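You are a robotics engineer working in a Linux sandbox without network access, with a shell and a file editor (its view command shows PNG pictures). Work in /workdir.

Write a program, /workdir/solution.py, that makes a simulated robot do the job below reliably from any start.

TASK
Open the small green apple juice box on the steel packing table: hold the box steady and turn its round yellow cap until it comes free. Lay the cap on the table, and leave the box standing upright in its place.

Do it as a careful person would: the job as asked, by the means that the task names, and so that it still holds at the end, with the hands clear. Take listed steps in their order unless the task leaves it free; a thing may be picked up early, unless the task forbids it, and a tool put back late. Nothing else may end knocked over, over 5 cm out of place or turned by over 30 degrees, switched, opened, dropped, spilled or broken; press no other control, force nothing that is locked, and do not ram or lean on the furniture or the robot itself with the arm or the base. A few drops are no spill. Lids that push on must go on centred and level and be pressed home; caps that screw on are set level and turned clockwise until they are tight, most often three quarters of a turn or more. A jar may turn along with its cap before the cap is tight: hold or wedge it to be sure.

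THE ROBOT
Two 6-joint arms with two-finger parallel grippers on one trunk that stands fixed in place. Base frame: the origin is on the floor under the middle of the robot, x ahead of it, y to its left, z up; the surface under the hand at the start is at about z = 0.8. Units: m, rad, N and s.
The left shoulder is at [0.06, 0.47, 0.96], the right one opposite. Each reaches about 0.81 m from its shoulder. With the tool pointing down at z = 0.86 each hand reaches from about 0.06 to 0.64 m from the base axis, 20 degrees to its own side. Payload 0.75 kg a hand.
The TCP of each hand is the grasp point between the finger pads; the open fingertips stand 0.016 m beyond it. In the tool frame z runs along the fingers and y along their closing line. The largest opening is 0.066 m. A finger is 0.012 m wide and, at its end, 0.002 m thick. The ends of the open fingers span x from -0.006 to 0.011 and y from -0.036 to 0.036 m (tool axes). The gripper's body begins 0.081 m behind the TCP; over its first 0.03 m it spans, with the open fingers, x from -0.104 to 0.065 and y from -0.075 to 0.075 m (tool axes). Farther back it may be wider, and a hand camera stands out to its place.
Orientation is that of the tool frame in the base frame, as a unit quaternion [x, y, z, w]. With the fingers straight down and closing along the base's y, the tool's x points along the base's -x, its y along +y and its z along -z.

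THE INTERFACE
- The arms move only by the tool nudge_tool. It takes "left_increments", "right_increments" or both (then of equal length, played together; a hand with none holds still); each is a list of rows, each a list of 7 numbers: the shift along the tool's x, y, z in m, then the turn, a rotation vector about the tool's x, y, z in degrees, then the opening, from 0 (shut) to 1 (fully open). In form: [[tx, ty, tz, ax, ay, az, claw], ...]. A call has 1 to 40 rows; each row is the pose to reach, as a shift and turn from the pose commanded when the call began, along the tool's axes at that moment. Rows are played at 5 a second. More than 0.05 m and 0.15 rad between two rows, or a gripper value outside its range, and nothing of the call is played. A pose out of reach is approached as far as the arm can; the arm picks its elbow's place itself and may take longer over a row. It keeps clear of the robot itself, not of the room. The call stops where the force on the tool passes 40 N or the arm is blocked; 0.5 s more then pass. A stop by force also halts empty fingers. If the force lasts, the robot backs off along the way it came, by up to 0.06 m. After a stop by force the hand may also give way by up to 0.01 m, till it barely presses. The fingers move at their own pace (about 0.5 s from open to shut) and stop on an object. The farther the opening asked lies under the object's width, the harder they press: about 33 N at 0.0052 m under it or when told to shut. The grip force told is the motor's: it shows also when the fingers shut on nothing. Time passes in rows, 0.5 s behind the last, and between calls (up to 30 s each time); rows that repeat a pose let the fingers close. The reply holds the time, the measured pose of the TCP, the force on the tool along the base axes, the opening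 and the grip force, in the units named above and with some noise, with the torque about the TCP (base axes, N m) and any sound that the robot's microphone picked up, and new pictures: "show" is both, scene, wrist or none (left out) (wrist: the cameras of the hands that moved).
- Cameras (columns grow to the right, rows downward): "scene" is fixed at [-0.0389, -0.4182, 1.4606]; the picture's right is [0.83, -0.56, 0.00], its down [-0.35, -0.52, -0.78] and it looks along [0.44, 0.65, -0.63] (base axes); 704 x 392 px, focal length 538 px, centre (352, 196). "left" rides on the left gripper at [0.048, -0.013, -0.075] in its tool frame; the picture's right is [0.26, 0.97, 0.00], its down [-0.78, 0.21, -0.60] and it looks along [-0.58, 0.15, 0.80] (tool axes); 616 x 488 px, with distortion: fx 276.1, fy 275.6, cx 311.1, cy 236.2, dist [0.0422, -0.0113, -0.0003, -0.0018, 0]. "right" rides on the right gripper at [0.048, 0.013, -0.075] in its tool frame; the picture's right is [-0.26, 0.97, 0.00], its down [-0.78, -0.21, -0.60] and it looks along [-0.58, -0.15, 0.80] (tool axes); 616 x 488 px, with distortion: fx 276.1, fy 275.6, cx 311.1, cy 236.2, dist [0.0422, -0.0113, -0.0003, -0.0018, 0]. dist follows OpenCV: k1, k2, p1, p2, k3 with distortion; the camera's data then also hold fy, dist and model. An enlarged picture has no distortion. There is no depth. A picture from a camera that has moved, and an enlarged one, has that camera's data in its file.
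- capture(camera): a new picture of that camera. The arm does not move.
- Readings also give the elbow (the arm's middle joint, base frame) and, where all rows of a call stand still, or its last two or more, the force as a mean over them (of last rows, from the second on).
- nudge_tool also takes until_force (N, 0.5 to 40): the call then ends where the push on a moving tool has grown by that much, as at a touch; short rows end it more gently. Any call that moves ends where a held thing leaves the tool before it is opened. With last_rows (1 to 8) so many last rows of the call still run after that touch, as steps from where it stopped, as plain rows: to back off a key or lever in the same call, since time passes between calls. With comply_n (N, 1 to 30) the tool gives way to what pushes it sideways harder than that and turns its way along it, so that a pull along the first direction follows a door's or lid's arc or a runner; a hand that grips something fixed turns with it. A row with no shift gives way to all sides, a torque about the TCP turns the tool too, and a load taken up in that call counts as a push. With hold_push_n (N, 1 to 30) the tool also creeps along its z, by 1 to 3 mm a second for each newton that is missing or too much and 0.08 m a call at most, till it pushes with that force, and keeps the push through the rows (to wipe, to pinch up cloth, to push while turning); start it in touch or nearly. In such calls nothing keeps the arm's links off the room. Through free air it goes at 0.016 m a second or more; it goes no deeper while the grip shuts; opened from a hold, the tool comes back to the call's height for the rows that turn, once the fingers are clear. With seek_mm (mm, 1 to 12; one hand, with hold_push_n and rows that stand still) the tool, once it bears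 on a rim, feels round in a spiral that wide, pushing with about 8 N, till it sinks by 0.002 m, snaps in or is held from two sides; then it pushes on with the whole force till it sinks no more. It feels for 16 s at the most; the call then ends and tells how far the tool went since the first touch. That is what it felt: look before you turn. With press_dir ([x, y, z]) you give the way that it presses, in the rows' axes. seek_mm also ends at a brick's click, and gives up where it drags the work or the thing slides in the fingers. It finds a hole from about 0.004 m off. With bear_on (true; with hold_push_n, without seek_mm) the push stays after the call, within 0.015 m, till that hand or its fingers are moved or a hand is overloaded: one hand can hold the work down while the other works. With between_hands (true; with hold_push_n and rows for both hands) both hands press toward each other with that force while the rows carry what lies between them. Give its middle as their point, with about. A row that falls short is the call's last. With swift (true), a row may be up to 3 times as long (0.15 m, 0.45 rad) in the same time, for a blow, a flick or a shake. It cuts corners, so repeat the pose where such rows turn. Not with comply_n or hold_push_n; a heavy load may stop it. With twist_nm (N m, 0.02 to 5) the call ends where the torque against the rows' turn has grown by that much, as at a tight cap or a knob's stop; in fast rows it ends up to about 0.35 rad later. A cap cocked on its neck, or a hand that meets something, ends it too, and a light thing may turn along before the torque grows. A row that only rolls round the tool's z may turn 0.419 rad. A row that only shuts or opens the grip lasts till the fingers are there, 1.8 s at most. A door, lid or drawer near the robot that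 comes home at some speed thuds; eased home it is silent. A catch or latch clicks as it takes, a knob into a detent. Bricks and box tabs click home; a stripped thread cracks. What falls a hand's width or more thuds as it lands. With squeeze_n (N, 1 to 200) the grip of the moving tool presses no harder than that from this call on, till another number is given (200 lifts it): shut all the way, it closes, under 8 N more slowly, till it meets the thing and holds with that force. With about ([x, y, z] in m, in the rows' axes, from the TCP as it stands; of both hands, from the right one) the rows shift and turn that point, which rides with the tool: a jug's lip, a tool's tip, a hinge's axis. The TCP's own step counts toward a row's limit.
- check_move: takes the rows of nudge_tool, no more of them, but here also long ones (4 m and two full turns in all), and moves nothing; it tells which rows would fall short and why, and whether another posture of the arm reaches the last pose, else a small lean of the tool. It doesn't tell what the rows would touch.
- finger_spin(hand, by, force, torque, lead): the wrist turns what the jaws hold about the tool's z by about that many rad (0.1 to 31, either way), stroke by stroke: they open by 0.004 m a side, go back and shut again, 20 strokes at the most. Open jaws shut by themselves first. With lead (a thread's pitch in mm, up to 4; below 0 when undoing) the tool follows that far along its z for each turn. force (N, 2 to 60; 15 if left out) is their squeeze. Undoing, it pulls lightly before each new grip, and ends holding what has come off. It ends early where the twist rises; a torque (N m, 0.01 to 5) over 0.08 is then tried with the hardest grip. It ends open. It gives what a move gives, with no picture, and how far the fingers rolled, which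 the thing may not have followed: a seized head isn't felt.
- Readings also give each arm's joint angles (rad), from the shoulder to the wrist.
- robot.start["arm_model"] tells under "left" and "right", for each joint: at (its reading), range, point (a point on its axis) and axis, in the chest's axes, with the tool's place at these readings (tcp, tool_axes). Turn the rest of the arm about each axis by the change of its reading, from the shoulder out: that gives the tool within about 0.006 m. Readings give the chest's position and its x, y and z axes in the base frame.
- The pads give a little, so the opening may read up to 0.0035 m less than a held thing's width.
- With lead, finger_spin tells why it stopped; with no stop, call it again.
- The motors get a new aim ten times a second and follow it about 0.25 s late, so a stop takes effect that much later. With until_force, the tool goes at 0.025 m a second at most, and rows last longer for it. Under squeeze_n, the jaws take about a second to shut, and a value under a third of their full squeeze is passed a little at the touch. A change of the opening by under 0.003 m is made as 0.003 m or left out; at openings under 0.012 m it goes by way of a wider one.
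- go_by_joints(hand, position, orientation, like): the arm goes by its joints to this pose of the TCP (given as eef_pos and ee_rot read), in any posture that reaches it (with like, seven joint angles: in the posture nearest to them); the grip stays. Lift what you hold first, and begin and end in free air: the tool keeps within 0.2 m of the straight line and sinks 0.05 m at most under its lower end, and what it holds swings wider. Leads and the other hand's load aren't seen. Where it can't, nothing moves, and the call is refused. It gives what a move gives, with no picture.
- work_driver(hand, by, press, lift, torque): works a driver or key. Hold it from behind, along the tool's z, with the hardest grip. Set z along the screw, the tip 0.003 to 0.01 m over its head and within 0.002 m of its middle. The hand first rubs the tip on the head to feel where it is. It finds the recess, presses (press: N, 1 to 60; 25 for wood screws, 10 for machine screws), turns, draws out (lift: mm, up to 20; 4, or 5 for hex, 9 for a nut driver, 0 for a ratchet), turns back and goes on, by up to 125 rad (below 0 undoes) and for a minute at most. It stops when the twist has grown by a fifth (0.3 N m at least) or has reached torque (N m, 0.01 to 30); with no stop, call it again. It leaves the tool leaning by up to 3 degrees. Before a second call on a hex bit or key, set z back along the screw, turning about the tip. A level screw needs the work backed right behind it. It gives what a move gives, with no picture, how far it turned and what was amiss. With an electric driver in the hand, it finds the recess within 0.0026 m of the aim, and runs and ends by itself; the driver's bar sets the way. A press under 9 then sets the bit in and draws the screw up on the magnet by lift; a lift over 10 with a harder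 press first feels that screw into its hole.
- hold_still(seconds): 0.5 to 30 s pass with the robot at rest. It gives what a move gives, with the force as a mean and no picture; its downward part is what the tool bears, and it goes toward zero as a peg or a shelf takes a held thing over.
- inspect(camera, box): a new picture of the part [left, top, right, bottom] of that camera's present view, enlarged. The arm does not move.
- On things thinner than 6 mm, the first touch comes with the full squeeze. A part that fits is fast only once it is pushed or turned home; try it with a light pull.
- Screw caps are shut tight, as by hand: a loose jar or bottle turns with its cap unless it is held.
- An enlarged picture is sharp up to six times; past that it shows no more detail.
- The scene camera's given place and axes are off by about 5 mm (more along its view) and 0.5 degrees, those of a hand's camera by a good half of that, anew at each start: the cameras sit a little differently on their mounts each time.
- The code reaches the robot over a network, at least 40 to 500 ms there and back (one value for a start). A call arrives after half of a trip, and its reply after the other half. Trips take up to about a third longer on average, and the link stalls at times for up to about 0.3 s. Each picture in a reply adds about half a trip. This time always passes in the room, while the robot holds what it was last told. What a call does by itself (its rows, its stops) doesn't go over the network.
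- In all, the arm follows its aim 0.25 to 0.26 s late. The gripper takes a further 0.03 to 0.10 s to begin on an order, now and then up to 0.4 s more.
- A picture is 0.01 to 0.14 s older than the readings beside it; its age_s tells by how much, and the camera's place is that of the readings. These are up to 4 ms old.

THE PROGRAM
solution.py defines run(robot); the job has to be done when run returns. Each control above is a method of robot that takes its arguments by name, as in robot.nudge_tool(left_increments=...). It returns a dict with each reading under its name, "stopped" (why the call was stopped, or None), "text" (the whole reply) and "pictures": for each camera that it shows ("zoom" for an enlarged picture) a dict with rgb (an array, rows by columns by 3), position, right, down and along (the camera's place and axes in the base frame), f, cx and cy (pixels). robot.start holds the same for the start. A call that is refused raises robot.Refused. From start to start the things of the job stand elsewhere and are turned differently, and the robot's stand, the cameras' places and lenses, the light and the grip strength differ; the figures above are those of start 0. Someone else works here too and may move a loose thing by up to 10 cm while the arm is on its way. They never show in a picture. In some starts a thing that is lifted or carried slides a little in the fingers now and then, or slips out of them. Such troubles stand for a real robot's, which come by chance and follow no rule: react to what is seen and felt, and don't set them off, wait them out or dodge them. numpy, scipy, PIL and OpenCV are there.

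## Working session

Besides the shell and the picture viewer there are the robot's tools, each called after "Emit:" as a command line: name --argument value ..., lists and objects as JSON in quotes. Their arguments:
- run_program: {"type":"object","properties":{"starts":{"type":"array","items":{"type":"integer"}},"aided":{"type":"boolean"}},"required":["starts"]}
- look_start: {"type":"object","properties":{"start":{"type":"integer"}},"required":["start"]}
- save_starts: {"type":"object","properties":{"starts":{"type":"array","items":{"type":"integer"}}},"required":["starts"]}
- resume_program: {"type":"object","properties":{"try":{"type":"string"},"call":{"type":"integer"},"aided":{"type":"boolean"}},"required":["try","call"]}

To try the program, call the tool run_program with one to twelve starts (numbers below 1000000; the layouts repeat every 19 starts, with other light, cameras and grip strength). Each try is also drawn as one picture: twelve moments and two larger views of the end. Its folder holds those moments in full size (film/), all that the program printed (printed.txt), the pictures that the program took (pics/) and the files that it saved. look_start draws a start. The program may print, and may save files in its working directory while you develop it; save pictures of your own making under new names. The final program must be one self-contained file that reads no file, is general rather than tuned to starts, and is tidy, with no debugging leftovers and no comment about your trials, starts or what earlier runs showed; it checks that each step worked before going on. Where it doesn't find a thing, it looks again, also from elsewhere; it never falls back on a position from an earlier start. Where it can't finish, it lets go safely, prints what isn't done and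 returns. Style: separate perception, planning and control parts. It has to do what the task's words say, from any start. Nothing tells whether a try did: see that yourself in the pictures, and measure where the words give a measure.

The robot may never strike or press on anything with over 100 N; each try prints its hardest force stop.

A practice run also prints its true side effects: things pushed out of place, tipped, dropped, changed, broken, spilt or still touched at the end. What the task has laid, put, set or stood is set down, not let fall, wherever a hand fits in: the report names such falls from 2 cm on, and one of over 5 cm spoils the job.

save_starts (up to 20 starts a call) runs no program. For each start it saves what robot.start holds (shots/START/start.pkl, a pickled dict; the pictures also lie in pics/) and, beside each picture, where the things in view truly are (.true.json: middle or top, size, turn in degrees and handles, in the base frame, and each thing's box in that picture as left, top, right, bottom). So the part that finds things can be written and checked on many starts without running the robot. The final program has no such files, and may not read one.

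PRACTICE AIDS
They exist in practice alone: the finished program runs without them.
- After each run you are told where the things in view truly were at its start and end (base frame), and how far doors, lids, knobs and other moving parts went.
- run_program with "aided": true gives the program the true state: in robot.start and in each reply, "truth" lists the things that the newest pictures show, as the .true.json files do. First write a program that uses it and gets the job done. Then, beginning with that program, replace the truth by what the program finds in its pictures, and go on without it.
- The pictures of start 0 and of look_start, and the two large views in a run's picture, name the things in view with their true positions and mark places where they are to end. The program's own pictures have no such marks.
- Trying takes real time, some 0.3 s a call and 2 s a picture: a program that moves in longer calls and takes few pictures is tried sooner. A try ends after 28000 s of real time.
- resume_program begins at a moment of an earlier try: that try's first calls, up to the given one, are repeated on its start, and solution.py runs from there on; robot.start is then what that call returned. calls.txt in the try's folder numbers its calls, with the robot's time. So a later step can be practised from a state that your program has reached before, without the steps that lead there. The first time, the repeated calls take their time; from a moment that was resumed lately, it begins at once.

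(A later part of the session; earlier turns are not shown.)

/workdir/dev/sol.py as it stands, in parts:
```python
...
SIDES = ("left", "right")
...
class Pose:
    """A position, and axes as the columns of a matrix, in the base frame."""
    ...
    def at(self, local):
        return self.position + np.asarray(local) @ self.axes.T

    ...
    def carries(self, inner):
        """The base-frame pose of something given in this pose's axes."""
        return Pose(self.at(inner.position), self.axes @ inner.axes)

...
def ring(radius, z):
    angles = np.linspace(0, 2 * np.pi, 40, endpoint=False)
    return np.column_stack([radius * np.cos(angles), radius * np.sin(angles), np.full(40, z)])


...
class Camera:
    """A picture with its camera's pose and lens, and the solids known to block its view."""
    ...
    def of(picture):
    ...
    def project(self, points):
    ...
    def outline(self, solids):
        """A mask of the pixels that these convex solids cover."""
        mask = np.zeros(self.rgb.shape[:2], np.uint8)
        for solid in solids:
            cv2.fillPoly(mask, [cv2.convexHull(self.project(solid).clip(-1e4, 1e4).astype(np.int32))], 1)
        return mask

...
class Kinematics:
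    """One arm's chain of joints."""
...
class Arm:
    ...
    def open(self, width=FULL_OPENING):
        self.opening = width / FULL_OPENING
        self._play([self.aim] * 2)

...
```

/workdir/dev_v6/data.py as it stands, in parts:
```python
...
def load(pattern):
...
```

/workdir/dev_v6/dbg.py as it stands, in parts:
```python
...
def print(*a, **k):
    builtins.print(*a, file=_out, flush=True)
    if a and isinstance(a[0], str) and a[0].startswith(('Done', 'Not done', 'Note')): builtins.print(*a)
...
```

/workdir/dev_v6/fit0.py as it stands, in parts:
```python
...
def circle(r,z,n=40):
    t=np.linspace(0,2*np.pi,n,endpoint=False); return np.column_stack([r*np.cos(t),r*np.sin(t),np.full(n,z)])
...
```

```bash
cd /workdir && cat dev/f_job.py
```

```text
# ----------------------------------------------------------------------------------------------
# The job
# ----------------------------------------------------------------------------------------------


class Job:
    """Looks at how things stand and does what is still missing, checking each step before the next."""

    BOX_SQUEEZE, CAP_SQUEEZE, CARRY_SQUEEZE = 20, 35, 12
    ROUND_CAP, ALONG_CAP = 0.046, 0.031
    ROUNDS, MOST_STROKES = 7, 7
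    OPENING = "opening the box and laying its cap on the table"
    LAYING = "laying the cap on the table"
    LEAVING = "leaving the box upright in its place"

    def __init__(self, robot):
        self.link = Link(robot)
        self.arms = {side: Arm(self.link, side) for side in SIDES}
        self.eyes = Eyes(robot, self.arms)
        self.plan = self.holder = self.turner = None
        self.box = self.box_from_above = self.box_place = self.cap_place = None
        self.held_at, self.way_back = None, []
        self.turned, self.spare_reach = 0.0, SPARE_REACH
        self.missing = self.OPENING

    def do(self):
        for _ in range(self.ROUNDS):
            capped = self.find_box()
            if capped:
                self.missing = self.OPENING
                self.open_box()
            elif self.cap_place is None or self.find_cap(self.cap_place, 0.06) is None:
                self.missing = self.LAYING
                self.lay_fallen_cap()
            else:
                self.missing = self.LEAVING
                self.check_box_place()
                return
            self.withdraw()
        raise Unfinished("repeated attempts failed")

    # Looking

    def look_around(self, look):
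        """Try each camera; where none shows the thing, move both hands and try again."""

        def first_find():
            return next((seen for seen in map(look, ("scene", *SIDES)) if seen is not None), None)

        found = first_find()
        for post in LOOKOUTS:
            if found is None:
                for arm in self.arms.values():
                    arm.stand_by(post)
                found = first_find()
        self.withdraw()
        return found

    def find_box(self):
        """Find where the box stands, and tell whether its cap is on."""
        models = (CAPPED_BOX, OPEN_BOX) if self.turned else (CAPPED_BOX,)
        seen = self.look_around(lambda name: self.eyes.search(name, models))
        if seen is None:
            raise Unfinished("the box is not seen standing on the table")
        self.box = upright(np.r_[seen.pose.at(BOX_MIDDLE)[:2], TABLE_Z], seen.pose.yaw)
        if not self.turned:
            self.box_place = self.box
        return seen.capped or not self.turned

    def find_cap(self, near, radius):
        return self.look_around(lambda name: self.eyes.find_cap(name, near, radius))

    def check_box_place(self):
        off = self.box_place.sees(self.box)
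        print("box off", off.position * 1e3, np.degrees(wrapped(off.yaw, np.pi)))  # DBG
        if np.linalg.norm(off.position) > 0.05 or abs(wrapped(off.yaw, np.pi)) > np.radians(30):
            raise Unfinished("the box has shifted or turned too far")

    # Holding the box

    def open_box(self):
        self.swing_in()
        if self.close_in() and self.grip_box():
            places = cap_places(self.box, self.turner.kinematics, self.eyes.view(self.turner.side))
            if self.unscrew():
                self.missing = self.LAYING
                self.lay_cap(self.turner, places)
            else:
                self.spare_reach = 2 * SPARE_REACH

    def swing_in(self):
        kinematics = {side: arm.kinematics for side, arm in self.arms.items()}
        for plan in hold_plans(self.box, kinematics, self.spare_reach):
            holder, look = self.arms[plan.holder], hold_pose(self.box, plan.heading, LOOK_BACK)
            high = Pose(np.r_[look.position[:2], TABLE_Z + SWING_HEIGHT], look.axes)
            print(plan, "shift mm", np.linalg.norm(plan.shift) * 1e3)  # DBG
            if holder.swing_to(high, holder.kinematics.from_the_side(look)):
                self.plan, self.holder, self.turner = plan, holder, self.arms[plan.turner]
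                return
            holder.go_home()
        raise Unfinished("the hands cannot get at the box")

    def close_in(self):
        """Bring the open fingers round the box, looking again on the way; False if it isn't where it was."""
        holder, heading, box = self.holder, self.plan.heading, self.box
        again = self.eyes.search("scene")
        if again is not None and np.linalg.norm(again.pose.position - box.position) > 0.03:
            return False
        for back, slack in ((LOOK_BACK, 0.05), (0.09, 0.015), (0.05, 0.008)):
            self.way_back.append(hold_pose(box, heading, back))
            if not holder.reach(self.way_back[-1], 0.007):
                return False
            seen = self.eyes.track(holder.side, box, slack)
            if seen is None or np.linalg.norm(seen.pose.at(BOX_MIDDLE) - box.at(BOX_MIDDLE)) > 0.01 + slack:
                return False
            box = seen.pose
        ok = holder.reach(hold_pose(box, heading), 0.0025, step=0.015)  # DBG
        print("box in hand", holder.pose.local(box.at(HOLD_HEIGHT * UP)) * 1e3)  # DBG
        return ok  # DBG
        return holder.reach(hold_pose(box, heading), 0.0025, step=0.015)

    def grip_box(self):
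        holder, shift = self.holder, self.plan.shift
        across = 2 * BOX_HALF[np.argmax(abs(self.box.axes.T @ holder.pose.axes[:, 1])[:2])]
        holder.relax()
        if abs(holder.grip(self.BOX_SQUEEZE) - across) > 0.008:
            return False
        self.held_at = holder.pose
        if shift.any() and not holder.reach(self.held_at.shifted(shift), 0.004, step=0.01):
            return False
        self.box = self.box.shifted(shift)
        return holder.relax(-0.018 * UP)

    def keep_box_down(self):
        holder = self.holder
        for _ in range(3):
            if holder.height > self.held_at.position[2] + 0.0015 and holder.aim.position[2] > holder.height - 0.03:
                holder.command(holder.aim.shifted(-0.005 * UP))

    def let_go_of_box(self):
        holder = self.holder
        if self.held_at is not None:
            if self.plan.shift.any():
                holder.reach(self.held_at, 0.004, step=0.01)
            self.keep_box_down()
            holder.relax(-0.006 * UP)
        holder.open()
        self.held_at = None
        while self.way_back:
            holder.reach(self.way_back.pop(), step=0.015)

    # Unscrewing

    @staticmethod
    def holds_cap(arm):
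        return abs(arm.width - 2 * CAP_RADIUS + 0.001) < 0.0035

    @property
    def thread_is_undone(self):
        return self.turned > 1.1 * THREAD_TURN

    def unscrew(self):
        """Turn the cap stroke by stroke until it lifts off; False if it isn't in the hand in the end."""
        turner = self.turner
        heading = stroke_start(self.box, self.plan, turner.kinematics)
        if not self.hover(heading):
            return False
        may_be_loose = self.thread_is_undone
        for _ in range(self.MOST_STROKES):
            lift = THREAD_LIFT * min(self.turned / THREAD_TURN, 1.0)
            if not self.sight_cap(heading, lift):
                return False
            if self.grip_cap(heading, lift):
                if not may_be_loose:
                    self.turned += turner.roll(STROKE)
                if self.thread_is_undone and self.deepen_grip() and self.pull_cap():
                    return True
                # A cap that slipped out may just lie on the spout, so it is lifted once more before it is turned.
                may_be_loose = self.thread_is_undone and not (may_be_loose or self.holds_cap(turner))
            turner.relax()
            turner.open(self.ROUND_CAP)
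            self.keep_box_down()
        return False

    def hover(self, heading):
        turner = self.turner
        turner.open(self.ROUND_CAP)
        for look in turner.kinematics.outward(self.box.position) + np.array([0.0, 0.6, -0.6]):
            turner.travel(cap_pose(self.box, look, OVER_BOX + 0.06).shifted(-0.08 * level(look)))
            seen = self.eyes.spot(turner.side, self.box)
            if seen is not None and turner.travel(cap_pose(seen.pose, heading, OVER_BOX + 0.005), 0.008):
                seen = self.eyes.study_top(turner.side, seen.pose, CAPPED_BOX)
                if seen is not None:
                    self.box_from_above = seen.pose
                    return True
        return False

    def sight_cap(self, heading, lift):
        """Put the open fingers round the cap for a new stroke, and see exactly where it is."""
        turner, box = self.turner, self.box_from_above
        for above in (0.004, 0.025):
            turner.reach(cap_pose(box, heading, CAP_MIDDLE + lift + above), 0.006)
            seen = self.eyes.study_top(turner.side, box, BoxModel(cap_lift=lift))
            if seen is not None and seen.capped:
                self.box_from_above = box.shifted(seen.pose.at(CAP_MIDDLE * UP) - box.at(CAP_MIDDLE * UP))
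                return True
        return False

    def grip_cap(self, heading, lift):
        if not self.turner.reach(cap_pose(self.box_from_above, heading, CAP_MIDDLE + lift), 0.0015):
            return False
        self.turner.grip(self.CAP_SQUEEZE)
        print("cap in hand", self.turner.pose.local(self.box_from_above.at((CAP_MIDDLE + lift) * UP)) * 1e3)  # DBG
        return self.holds_cap(self.turner)

    def deepen_grip(self):
        """Slide the fingers down past the cap's rim, so that a small slip doesn't lose it."""
        turner = self.turner
        turner.relax()
        turner.open(self.ALONG_CAP)
        turner.reach(turner.pose.shifted(-DEEPER_GRIP * UP), 0.0015)
        turner.grip(self.CARRY_SQUEEZE)
        return self.holds_cap(turner)

    def pull_cap(self):
        """Lift the cap gently; False if it slips out, or if the box comes along and is put down again."""
        turner, holder, box = self.turner, self.holder, self.box_from_above
        before, held = turner.pose, holder.height
        for rise in (0.010, 0.020, 0.032):
            turner.reach(before.shifted(rise * UP), step=0.006)
            print("pull", (turner.height - before.position[2]) * 1e3, (holder.height - held) * 1e3)  # DBG
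            if not self.holds_cap(turner):
                return False
            if holder.height - held > 0.003 or turner.height < before.position[2] + rise - 0.012:
                break
        else:
            seen = self.eyes.study_top(turner.side, box, OPEN_BOX, [turner.pose.at(HELD_CAP_HULL)])
            if not self.holds_cap(turner) or seen is not None and seen.pose.position[2] < box.position[2] + 0.012:
                return self.holds_cap(turner)
        turner.reach(before, 0.002, step=0.006)
        return False

    # Laying the cap

    def other(self, arm):
        return next(other for other in self.arms.values() if other is not arm)

    def obstacles(self, arm):
        return (self.box, BOX_SPHERES), (self.other(arm).pose, HAND_SPHERES)

    def lay_cap(self, arm, places):
        """Set the cap down at the first place where it meets the table itself, unless it slips out on the way."""
        for place in places:
            heading = free_heading(place, self.obstacles(arm), 0.03, arm.kinematics)
            on_table = heading is not None and self.carry_down(arm, place, heading)
            if not self.holds_cap(arm):
                return
            if on_table:
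                self.cap_place = np.r_[arm.pose.at(CAP_IN_HAND)[:2], TABLE_Z]
                print("laid at", arm.pose.at(CAP_IN_HAND) * 1e3)  # DBG
                self.release_cap(arm)
                self.missing = self.LEAVING
                return
        raise Unfinished("no free place was found for the cap")

    def carry_down(self, arm, place, heading):
        high, low = (cap_pose(upright(place), heading, height) for height in (OVER_BOX, 0.028))
        if not (arm.rise_to(high.position[2]) and arm.travel(high) and self.holds_cap(arm)):
            return False
        if not (arm.reach(low, 0.008) and self.holds_cap(arm) and arm.touch_down()):
            return False
        return arm.pose.at(CAP_IN_HAND)[2] < TABLE_Z + 0.017

    def release_cap(self, arm):
        """Open the fingers; as long as the cap clings to one of them, squeeze it loose and open again."""
        arm.open(self.ROUND_CAP)
        for force in (20, self.CAP_SQUEEZE) * 4:
            if not self.eyes.cap_clings(arm.side):
                return
            arm.grip(force)
            arm.open(self.ROUND_CAP)

    def lay_fallen_cap(self):
        """Take up a cap that has slipped out, and set it down properly."""
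        self.cap_place = None
        place = self.find_cap(self.box.position, np.inf)
        if place is None:
            raise Unfinished("the cap is off the box, but is not seen lying on the table")
        for arm in sorted(self.arms.values(), key=lambda arm: arm.kinematics.distance(place)):
            heading = free_heading(place, [(self.box, BOX_SPHERES)], 0.005, arm.kinematics)
            if heading is not None:
                places = cap_places(self.box, arm.kinematics, self.eyes.view(arm.side))
                if self.other(arm).stand_by(LOOKOUTS[-1]) and self.pick_up(arm, place, heading):
                    self.lay_cap(arm, places)
                return
        raise Unfinished("the cap slipped out, and lies where no hand fits in to take it up again")

    def pick_up(self, arm, place, heading):
        for height, radius in ((OVER_BOX, 0.05), (0.08, 0.025), (0.04, 0.015)):
            if not arm.travel(cap_pose(upright(place), heading, height), 0.008):
                return False
            place = self.eyes.find_cap(arm.side, place, radius)
            if place is None:
                return False
        arm.open(self.ROUND_CAP)
        if not arm.reach(cap_pose(upright(place), heading, 0.016), 0.002) or not arm.touch_down():
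            return False
        arm.grip(self.CARRY_SQUEEZE)
        return self.holds_cap(arm)

    # Letting go

    def withdraw(self):
        """Let go of everything without letting it fall, and take both hands home."""
        holder = self.holder if self.way_back else None
        for arm in sorted(self.arms.values(), key=lambda arm: arm.height):
            if arm is not holder:
                if self.holds_cap(arm):
                    arm.touch_down()
                if arm.opening < 0.5:
                    arm.open(self.ROUND_CAP)
                arm.go_home()
                if arm.opening < 1:
                    arm.open()
        if holder is not None:
            self.let_go_of_box()
        if not all([arm.go_home() for arm in self.arms.values()]):
            raise Unfinished("a hand cannot get back")


def run(robot):
    job = Job(robot)
    try:
        job.do()
        print("Done: the box stands open in its place and its cap lies on the table.")
    except (Unfinished, robot.Refused, ValueError, cv2.error) as reason:
        with suppress(Unfinished, robot.Refused):
            job.withdraw()
        print(f"Not done: {job.missing} ({reason}).")
```

```bash
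cd /workdir && ls runs | tail -25; ls runs/059_start830018 runs/059_start830018/pics | head -70; cat dev/dbg.py; cat dev/inject.py; cat dev/t_see.py dev/data.py
```

```text
057_start720003
057_start720004
057_start720007
057_start720026
057_start720045
058_start830000
058_start830001
058_start830002
058_start830003
058_start830004
058_start830005
058_start830006
058_start830007
058_start830008
058_start830009
059_start830010
059_start830011
059_start830012
059_start830013
059_start830014
059_start830015
059_start830016
059_start830017
059_start830018
059_start830025
runs/059_start830018:
calls.txt
film
film.png
pics
printed.txt
solution.py

runs/059_start830018/pics:
000_left.json
000_left.png
000_right.json
000_right.png
000_scene.json
000_scene.png
001_scene.json
001_scene.png
002_zoom.json
002_zoom.png
004_scene.json
004_scene.png
005_zoom.json
005_zoom.png
007_right.json
007_right.png
013_scene.json
013_scene.png
014_zoom.json
014_zoom.png
016_scene.json
016_scene.png
017_zoom.json
017_zoom.png
019_right.json
019_right.png
025_scene.json
025_scene.png
026_zoom.json
026_zoom.png
028_scene.json
028_scene.png
029_zoom.json
029_zoom.png
031_right.json
031_right.png
037_scene.json
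037_scene.png
038_zoom.json
038_zoom.png
040_scene.json
040_scene.png
041_zoom.json
041_zoom.png
043_right.json
043_right.png
049_scene.json
049_scene.png
050_zoom.json
050_zoom.png
052_scene.json
052_scene.png
053_zoom.json
053_zoom.png
055_right.json
055_right.png
061_scene.json
061_scene.png
062_zoom.json
062_zoom.png
064_scene.json
import pickle, time as _time
np.set_printoptions(precision=1, suppress=True, linewidth=220)
LOG = []
import builtins
_out = open('debug.txt', 'w')
def print(*a, **k):
    builtins.print(*a, file=_out, flush=True)
    if a and isinstance(a[0], str) and a[0].startswith(('Done', 'Not done', 'Note')): builtins.print(*a)
SHOTS = []
class Spy:
    def __init__(s, robot):
        s.r = robot; s.start = robot.start; s.Refused = robot.Refused; LOG.append(('start', {}, robot.start)); s.show_truth(robot.start)
    def show_truth(s, rep):
        t = [x for x in rep.get('truth', []) if x['name'] in ('juice box', 'lid') and x['centre'][0] < 0.8]
        line = ' '.join('%s %s yaw %s tilt %s' % (x['name'], x['centre'], x.get('yaw'), x.get('tilt')) for x in t)
        if t and line != getattr(s, 'line', None): print('      TRUTH', line); s.line = line
    def __getattr__(s, name):
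        def call(**kw):
            rep = getattr(s.r, name)(**kw); LOG.append((name, kw, rep))
            if 'left_eef_pos' in rep:
                h = kw.get('hand') or ('left' if 'left_increments' in kw else 'right')
                opts = {k: v for k, v in kw.items() if not k.endswith('increments') and k not in ('hand', 'position', 'orientation', 'like')}
                rows = kw.get(h + '_increments', [])
                extra = [l for l in rep['text'].split('\n') if 'joints allow' not in l and not l.startswith(('stops so far', 'time', 'left_', 'right_', 'chest', 'truth'))]
                print('   #%d t%.1f %s %s n%d %s p%s F%s M%s w%.1f g%.0f q6 %.2f %s' % (len(LOG) - 1, rep['time'], name[:5], h[0], len(rows), opts or '', np.array(rep[h + '_eef_pos']) * 1e3, np.array(rep[h + '_wrist_force']), rep[h + '_moment'], rep[h + '_gripper_width'] * 1e3, rep[h + '_grip_force'], rep[h + '_joint angles'][6], ' | '.join(extra)[:400]))
            s.show_truth(rep)
            return rep
        return call
def snap(tag, im):
    im = cv2.resize(im, None, fx=260 / im.shape[0], fy=260 / im.shape[0], interpolation=cv2.INTER_AREA)[:, :400].copy()
    cv2.putText(im, '%d %s' % (len(LOG) - 1, tag), (2, 12), cv2.FONT_HERSHEY_SIMPLEX, 0.42, (255, 0, 255), 1); SHOTS.append(im)
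def report(tag, s, model, expected=None):
    d = '' if expected is None else 'moved %s deg %s' % ((s.pose.at(BOX_MIDDLE) - expected.at(BOX_MIDDLE)) * 1e3, np.degrees(expected.twist_to(s.pose)[3:]))
    print('%s #%d: mid %s yaw %.1f lean %s match %.2f %s' % (tag, len(LOG) - 1, s.pose.at(BOX_MIDDLE) * 1e3, np.degrees(bearing(s.pose.axes[:, 0])), np.degrees(s.pose.axes[:2, 2]), s.match, d))
    w = s.window; im = w.rgb.copy(); r = w.drawn(model, s.pose, 2)
    im[w.visible < .5] //= 2
    im[cv2.morphologyEx(r, cv2.MORPH_GRADIENT, np.ones((2, 2))).max(2) > 0.4] = (255, 0, 255)
    snap('%s %.2f' % (tag, s.match), im)
def finish():
    pickle.dump(LOG, open('log.pkl', 'wb'))
    rows = [[]]
    for im in SHOTS:
        if sum(i.shape[1] for i in rows[-1]) + im.shape[1] > 1500: rows.append([])
        rows[-1].append(im[:260])
    if SHOTS:
        m = np.zeros((260 * len(rows), 1500, 3), np.uint8)
        for k, r in enumerate(rows):
            x = np.hstack(r); m[260 * k:260 * k + x.shape[0], :x.shape[1]] = x
        cv2.imwrite('sheet.png', m[..., ::-1])
_run = run
def run(robot):
    try: _run(Spy(robot))
    finally: finish()

# ---- fault injection (dev only) ----
LAYOUTS = @LAYOUTS@
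FAULTS = @FAULTS@
def _which(robot):
    t = [x for x in robot.start.get('truth', []) if x['name'] == 'juice box' and x['centre'][0] < 0.8]
    if not t: return None
    return min(LAYOUTS, key=lambda k: np.hypot(LAYOUTS[k][0] - t[0]['centre'][0], LAYOUTS[k][1] - t[0]['centre'][1]))
def _drop(arm):
    arm.open(0.034); arm.grip(35); print('Note: INJECTED drop at', arm.pose.position * 1e3, arm.width)
def _inject(fault):
    once = [True]
    if fault.startswith('drop_carry'):
        frac = float(fault.split(':')[1]); old = Job.lay_cap
        def lay(self, arm, places):
            if once[0]:
                once[0] = False
                p = arm.pose; arm.reach(p.shifted(np.r_[(places[0] - p.position)[:2] * frac, 0]), 0.004); _drop(arm)
            return old(self, arm, places)
        Job.lay_cap = lay
    if fault.startswith('place'):
        _, x, y = fault.split(':'); old = Job.lay_cap
        def lay(self, arm, places):
            if once[0]:
                once[0] = False
                place = self.box.position + [float(x), float(y), 0]
                h = arm.kinematics.outward(place)
                arm.travel(cap_pose(upright(place), h, OVER_BOX), 0.005); _drop(arm)
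            return old(self, arm, places)
        Job.lay_cap = lay
    if fault.startswith('drop_pull'):
        k = int(fault.split(':')[1]); oldp = Job.pull_cap; oldr = Arm.reach; n = [None]
        def pull(self):
            if once[0]: n[0] = k; once[0] = False
            return oldp(self)
        def reach(self, *a, **kw):
            r = oldr(self, *a, **kw)
            if n[0] is not None:
                n[0] -= 1
                if n[0] == 0: n[0] = None; _drop(self)
            return r
        Job.pull_cap = pull; Arm.reach = reach
    if fault.startswith('moved'):
        _, dx, dy, cnt = fault.split(':'); olds = Eyes.search; left = [int(cnt)]
        def search(self, name, *a):
            s = olds(self, name, *a)
            if s is not None and left[0] > 0:
                left[0] -= 1; print('Note: INJECTED offset'); s = replace(s, pose=s.pose.shifted(np.array([float(dx), float(dy), 0])))
            return s
        Eyes.search = search
    if fault == 'early':
        globals()['THREAD_TURN'] = np.radians(100)
    if fault == 'shift':
        oldf = shift_into_reach
        globals()['shift_into_reach'] = lambda box, kin, spare: -0.025 * level(kin.outward(box.position))
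    if fault == 'second':
        oldh = hold_plans
        globals()['hold_plans'] = lambda *a: oldh(*a)[1:]
    if fault == 'fail_once':
        oldg = Job.grip_cap
        Job.grip_cap = lambda self, *a: self.spare_reach > SPARE_REACH and oldg(self, *a)
    if fault == 'blind':
        oldv = Eyes.view
        def view(self, name):
            v = oldv(self, name)
            return replace(v, rgb=v.rgb * 0 + 90) if name == 'scene' else v
        Eyes.view = view
_run2 = run
def run(robot):
    for f in FAULTS.get(_which(robot), '').split('+'):
        if f: print('Note: fault', f); _inject(f)
    _run2(robot)
_inject0 = _inject
def _inject(fault):
    if fault.startswith('squeeze'): Job.BOX_SQUEEZE = float(fault.split(':')[1])
    else: _inject0(fault)
_inject1 = _inject
def _inject(fault):
    if fault.startswith('refuse'):
        n = int(fault.split(':')[1]); old = Link.order; count = [0]
        def order(self, control, **kw):
            if control == 'go_by_joints':
                count[0] += 1
                if count[0] <= n: raise self.robot.Refused('injected')
                count[0] = 0
            return old(self, control, **kw)
        Link.order = order
    else: _inject1(fault)
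_inject2 = _inject
def _inject(fault):
    if fault == 'swap':
        oldh = hold_plans
        def plans(*a):
            P = oldh(*a); return [p for p in P if p.holder != P[0].holder]
        globals()['hold_plans'] = plans
    else: _inject2(fault)
import sys,time,json,pickle; sys.path.insert(0,'dev')
exec(open('dev/a_head.py').read()+open('dev/b_see.py').read())
from data import load
from fit0 import sheet
np.set_printoptions(precision=1,suppress=True,linewidth=200)
def overlay(s,model=CAPPED_BOX):
    w=s.window; im=w.rgb.copy(); r=w.drawn(model,s.pose,2)
    im[w.visible<.5]//=2
    im[cv2.morphologyEx(r,cv2.MORPH_GRADIENT,np.ones((2,2))).max(2)>0.4]=(255,0,255); return im
if __name__=='__main__':
  for i in range(19):
    st=pickle.load(open(f'shots/{i}/start.pkl','rb'))
    b=[t for t in json.load(open(f'shots/{i}/pics/000_scene.true.json'))['things'] if t['name']=='juice box'][0]
    out=''
    for name in('scene','left','right'):
        cam=Camera.of(st['pictures'][name]); t=time.time()
        if name!='scene':
            tool=Pose(np.array(st[name+'_eef_pos']),Rotation.from_quat(st[name+'_ee_rot']).as_matrix())
            e,q=mount_error(replace(cam,pose=tool.sees(cam.pose)),.066)
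            cam=replace(cam,pose=cam.pose.shifted(tool.axes@e),blockers=tuple(tool.at(s) for s in finger_solids(.066)))
            out+=' mount %s %.2f'%(e*1e3,q)
        for p in box_candidates(cam):
            g=best_placement(cam,CAPPED_BOX,[upright(p,a) for a in np.radians(np.arange(0,180,15))],0.6)
            g=upright(cam.at_height(cam.project(g.at(BOX_MIDDLE)),TABLE_Z+.08)-BOX_MIDDLE,bearing(g.axes[:,0]))
            s=fit_box(cam,CAPPED_BOX,g,g,np.array([1,1,1e-4,1e-3,1e-3,1]) if name=='scene' else np.array([1,1,.01,.03,.03,1]))
            out+=' | %s %s yaw %.0f m %.2f'%(name[0],(s.pose.at(BOX_MIDDLE)-[*b['centre'][:2],.88])*1e3,np.degrees(wrapped(bearing(s.pose.axes[:,0])-np.radians(b['yaw']),np.pi)),s.match)
    print(i,out)
import pickle,glob,numpy as np
def load(pattern):
    out=[]
    for f in sorted(glob.glob(pattern+'/log.pkl')):
        for k,(tag,rep) in enumerate(pickle.load(open(f,'rb'))):
            if 'pictures' not in rep or tag=='start': continue
            b=[t for t in rep.get('truth',[]) if t['name']=='juice box']
            for c,p in rep['pictures'].items():
                out.append(dict(run=f.split('/')[-2],k=k,tag=tag,cam=c,pic=p,truth=b[0] if b else None,rep=rep))
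    return out
```

```bash
cd /workdir && python3 dev/mont.py 2 700 runs/059_start830018/pics/001_scene.png runs/059_start830018/pics/002_zoom.png runs/059_start830018/pics/000_left.png runs/059_start830018/pics/000_right.png; cat dev/mont.py
```

```text
import sys
from PIL import Image, ImageDraw
def mont(files,out,cols=3,w=616,h=488):
    rows=(len(files)+cols-1)//cols
    m=Image.new('RGB',(cols*w,rows*h))
    for k,f in enumerate(files):
        im=Image.open(f).convert('RGB'); s=min(w/im.width,h/im.height); im=im.resize((int(im.width*s),int(im.height*s)),Image.LANCZOS)
        ImageDraw.Draw(im).text((3,3),'/'.join(f.split('/')[-3::2]),fill=(255,0,255))
        m.paste(im,((k%cols)*w,(k//cols)*h))
    m.save(out)
if __name__=='__main__':
    cols=int(sys.argv[1]); w=int(sys.argv[2]); mont(sys.argv[3:],'/tmp/m.png',cols,w,int(w*488/616))
```

View /tmp/m.png

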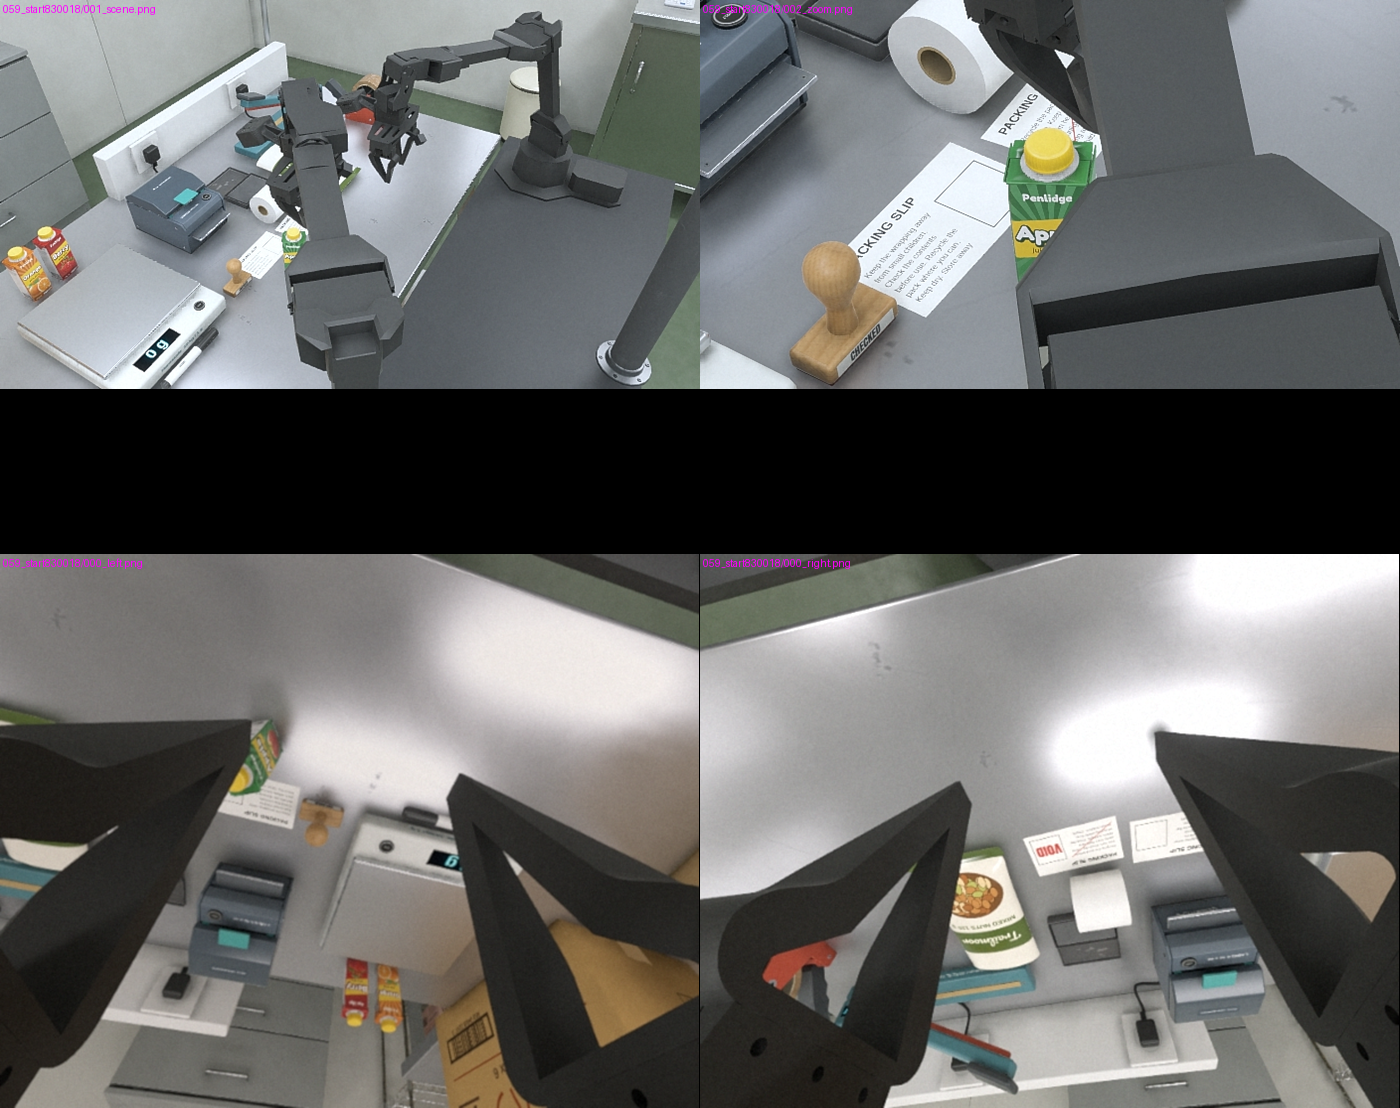

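```bash
cd /workdir && cp -r dev dev_v7 && ls shots | tr '\n' ' ' && cat > dev/t_arms.py <<'EOF'
import sys,json,pickle,glob; sys.path.insert(0,'/workdir/dev')
from sol import *
np.set_printoptions(precision=3,suppress=True,linewidth=200)
def joints(k,angles):
    link,points=Pose(np.zeros(3),np.eye(3)),[]
    for point,axis,angle in zip(k.points,k.axes,angles-k.angles):
        points.append(link.at(point)); swing=cv2.Rodrigues(axis*angle)[0]; link=link.carries(Pose(point-swing@point,swing))
    return np.array(points)
ims=[]
for s in sys.argv[1:]:
    st=pickle.load(open(f'shots/{s}/start.pkl','rb'))
    cam=Camera.of(st['pictures']['scene']); im=cam.rgb.copy()
    for side in SIDES:
        k=Kinematics(st,side); J=joints(k,np.array(st[side+'_joint angles']))
        if s==sys.argv[1]: print(J, st[side+'_elbow'], st[side+'_eef_pos'])
        ball=np.vstack([ring(.055*np.cos(a),.055*np.sin(a))[::4] for a in np.linspace(-1.4,1.4,5)])
        chain=[*J,np.array(st[side+'_eef_pos'])]
        m=cam.outline([np.vstack([a+ball,b+ball]) for a,b in zip(chain,chain[1:])])
        im[cv2.morphologyEx(m,cv2.MORPH_GRADIENT,np.ones((2,2)))>0]=(255,0,255)
        for p in cam.project(J): cv2.circle(im,tuple(int(x) for x in p),3,(0,255,255),-1)
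    ims.append(im)
cv2.imwrite('/tmp/m.png',np.vstack([np.hstack(ims[i:i+2]) for i in range(0,len(ims),2)])[...,::-1])
EOF
python3 dev/t_arms.py 0 3 5 8 11 14
```

```text
0 1 10 11 12 13 14 15 16 17 18 2 3 4 5 6 600001 600002 600003 600004 600005 600006 600007 600008 600009 600010 600011 600012 600013 600014 600015 600016 600017 600018 600019 600020 600021 600022 600023 600024 600025 600026 600027 600028 600029 600030 600031 600032 600033 600034 600035 600036 600037 600038 600039 600040 600041 600042 600043 600044 600045 600046 600047 600048 600049 600050 600051 600052 600053 600054 600055 600056 600057 600058 600059 600060 600061 600062 600063 600064 600065 600066 600067 600068 600069 600070 600071 600072 600073 600074 600075 600076 600077 600078 600079 600080 600081 600082 600083 600084 600085 600086 600087 600088 600089 600090 600091 600092 600093 600094 600095 600096 600097 600098 600099 600100 7 8 9 [[0.06  0.47  0.912]
 [0.06  0.47  0.96 ]
 [0.06  0.47  0.96 ]
 [0.112 0.381 1.248]
 [0.211 0.212 1.287]
 [0.261 0.127 1.307]
 [0.26  0.128 1.202]] [0.112, 0.3811, 1.2481] [0.2598, 0.1293, 1.1075]
[[ 0.06  -0.47   0.912]
 [ 0.06  -0.47   0.96 ]
 [ 0.06  -0.47   0.96 ]
 [ 0.127 -0.389  1.247]
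 [ 0.252 -0.238  1.288]
 [ 0.315 -0.163  1.309]
 [ 0.314 -0.164  1.204]] [0.127, -0.3892, 1.2471] [0.314, -0.1645, 1.1092]
```

Emit:
save_starts --starts '[830018,250001]'

```text
shots/830018: start.pkl, pics/000_scene.true.json, pics/000_right.true.json, pics/000_left.true.json
shots/250001: start.pkl, pics/000_scene.true.json, pics/000_right.true.json, pics/000_left.true.json
```

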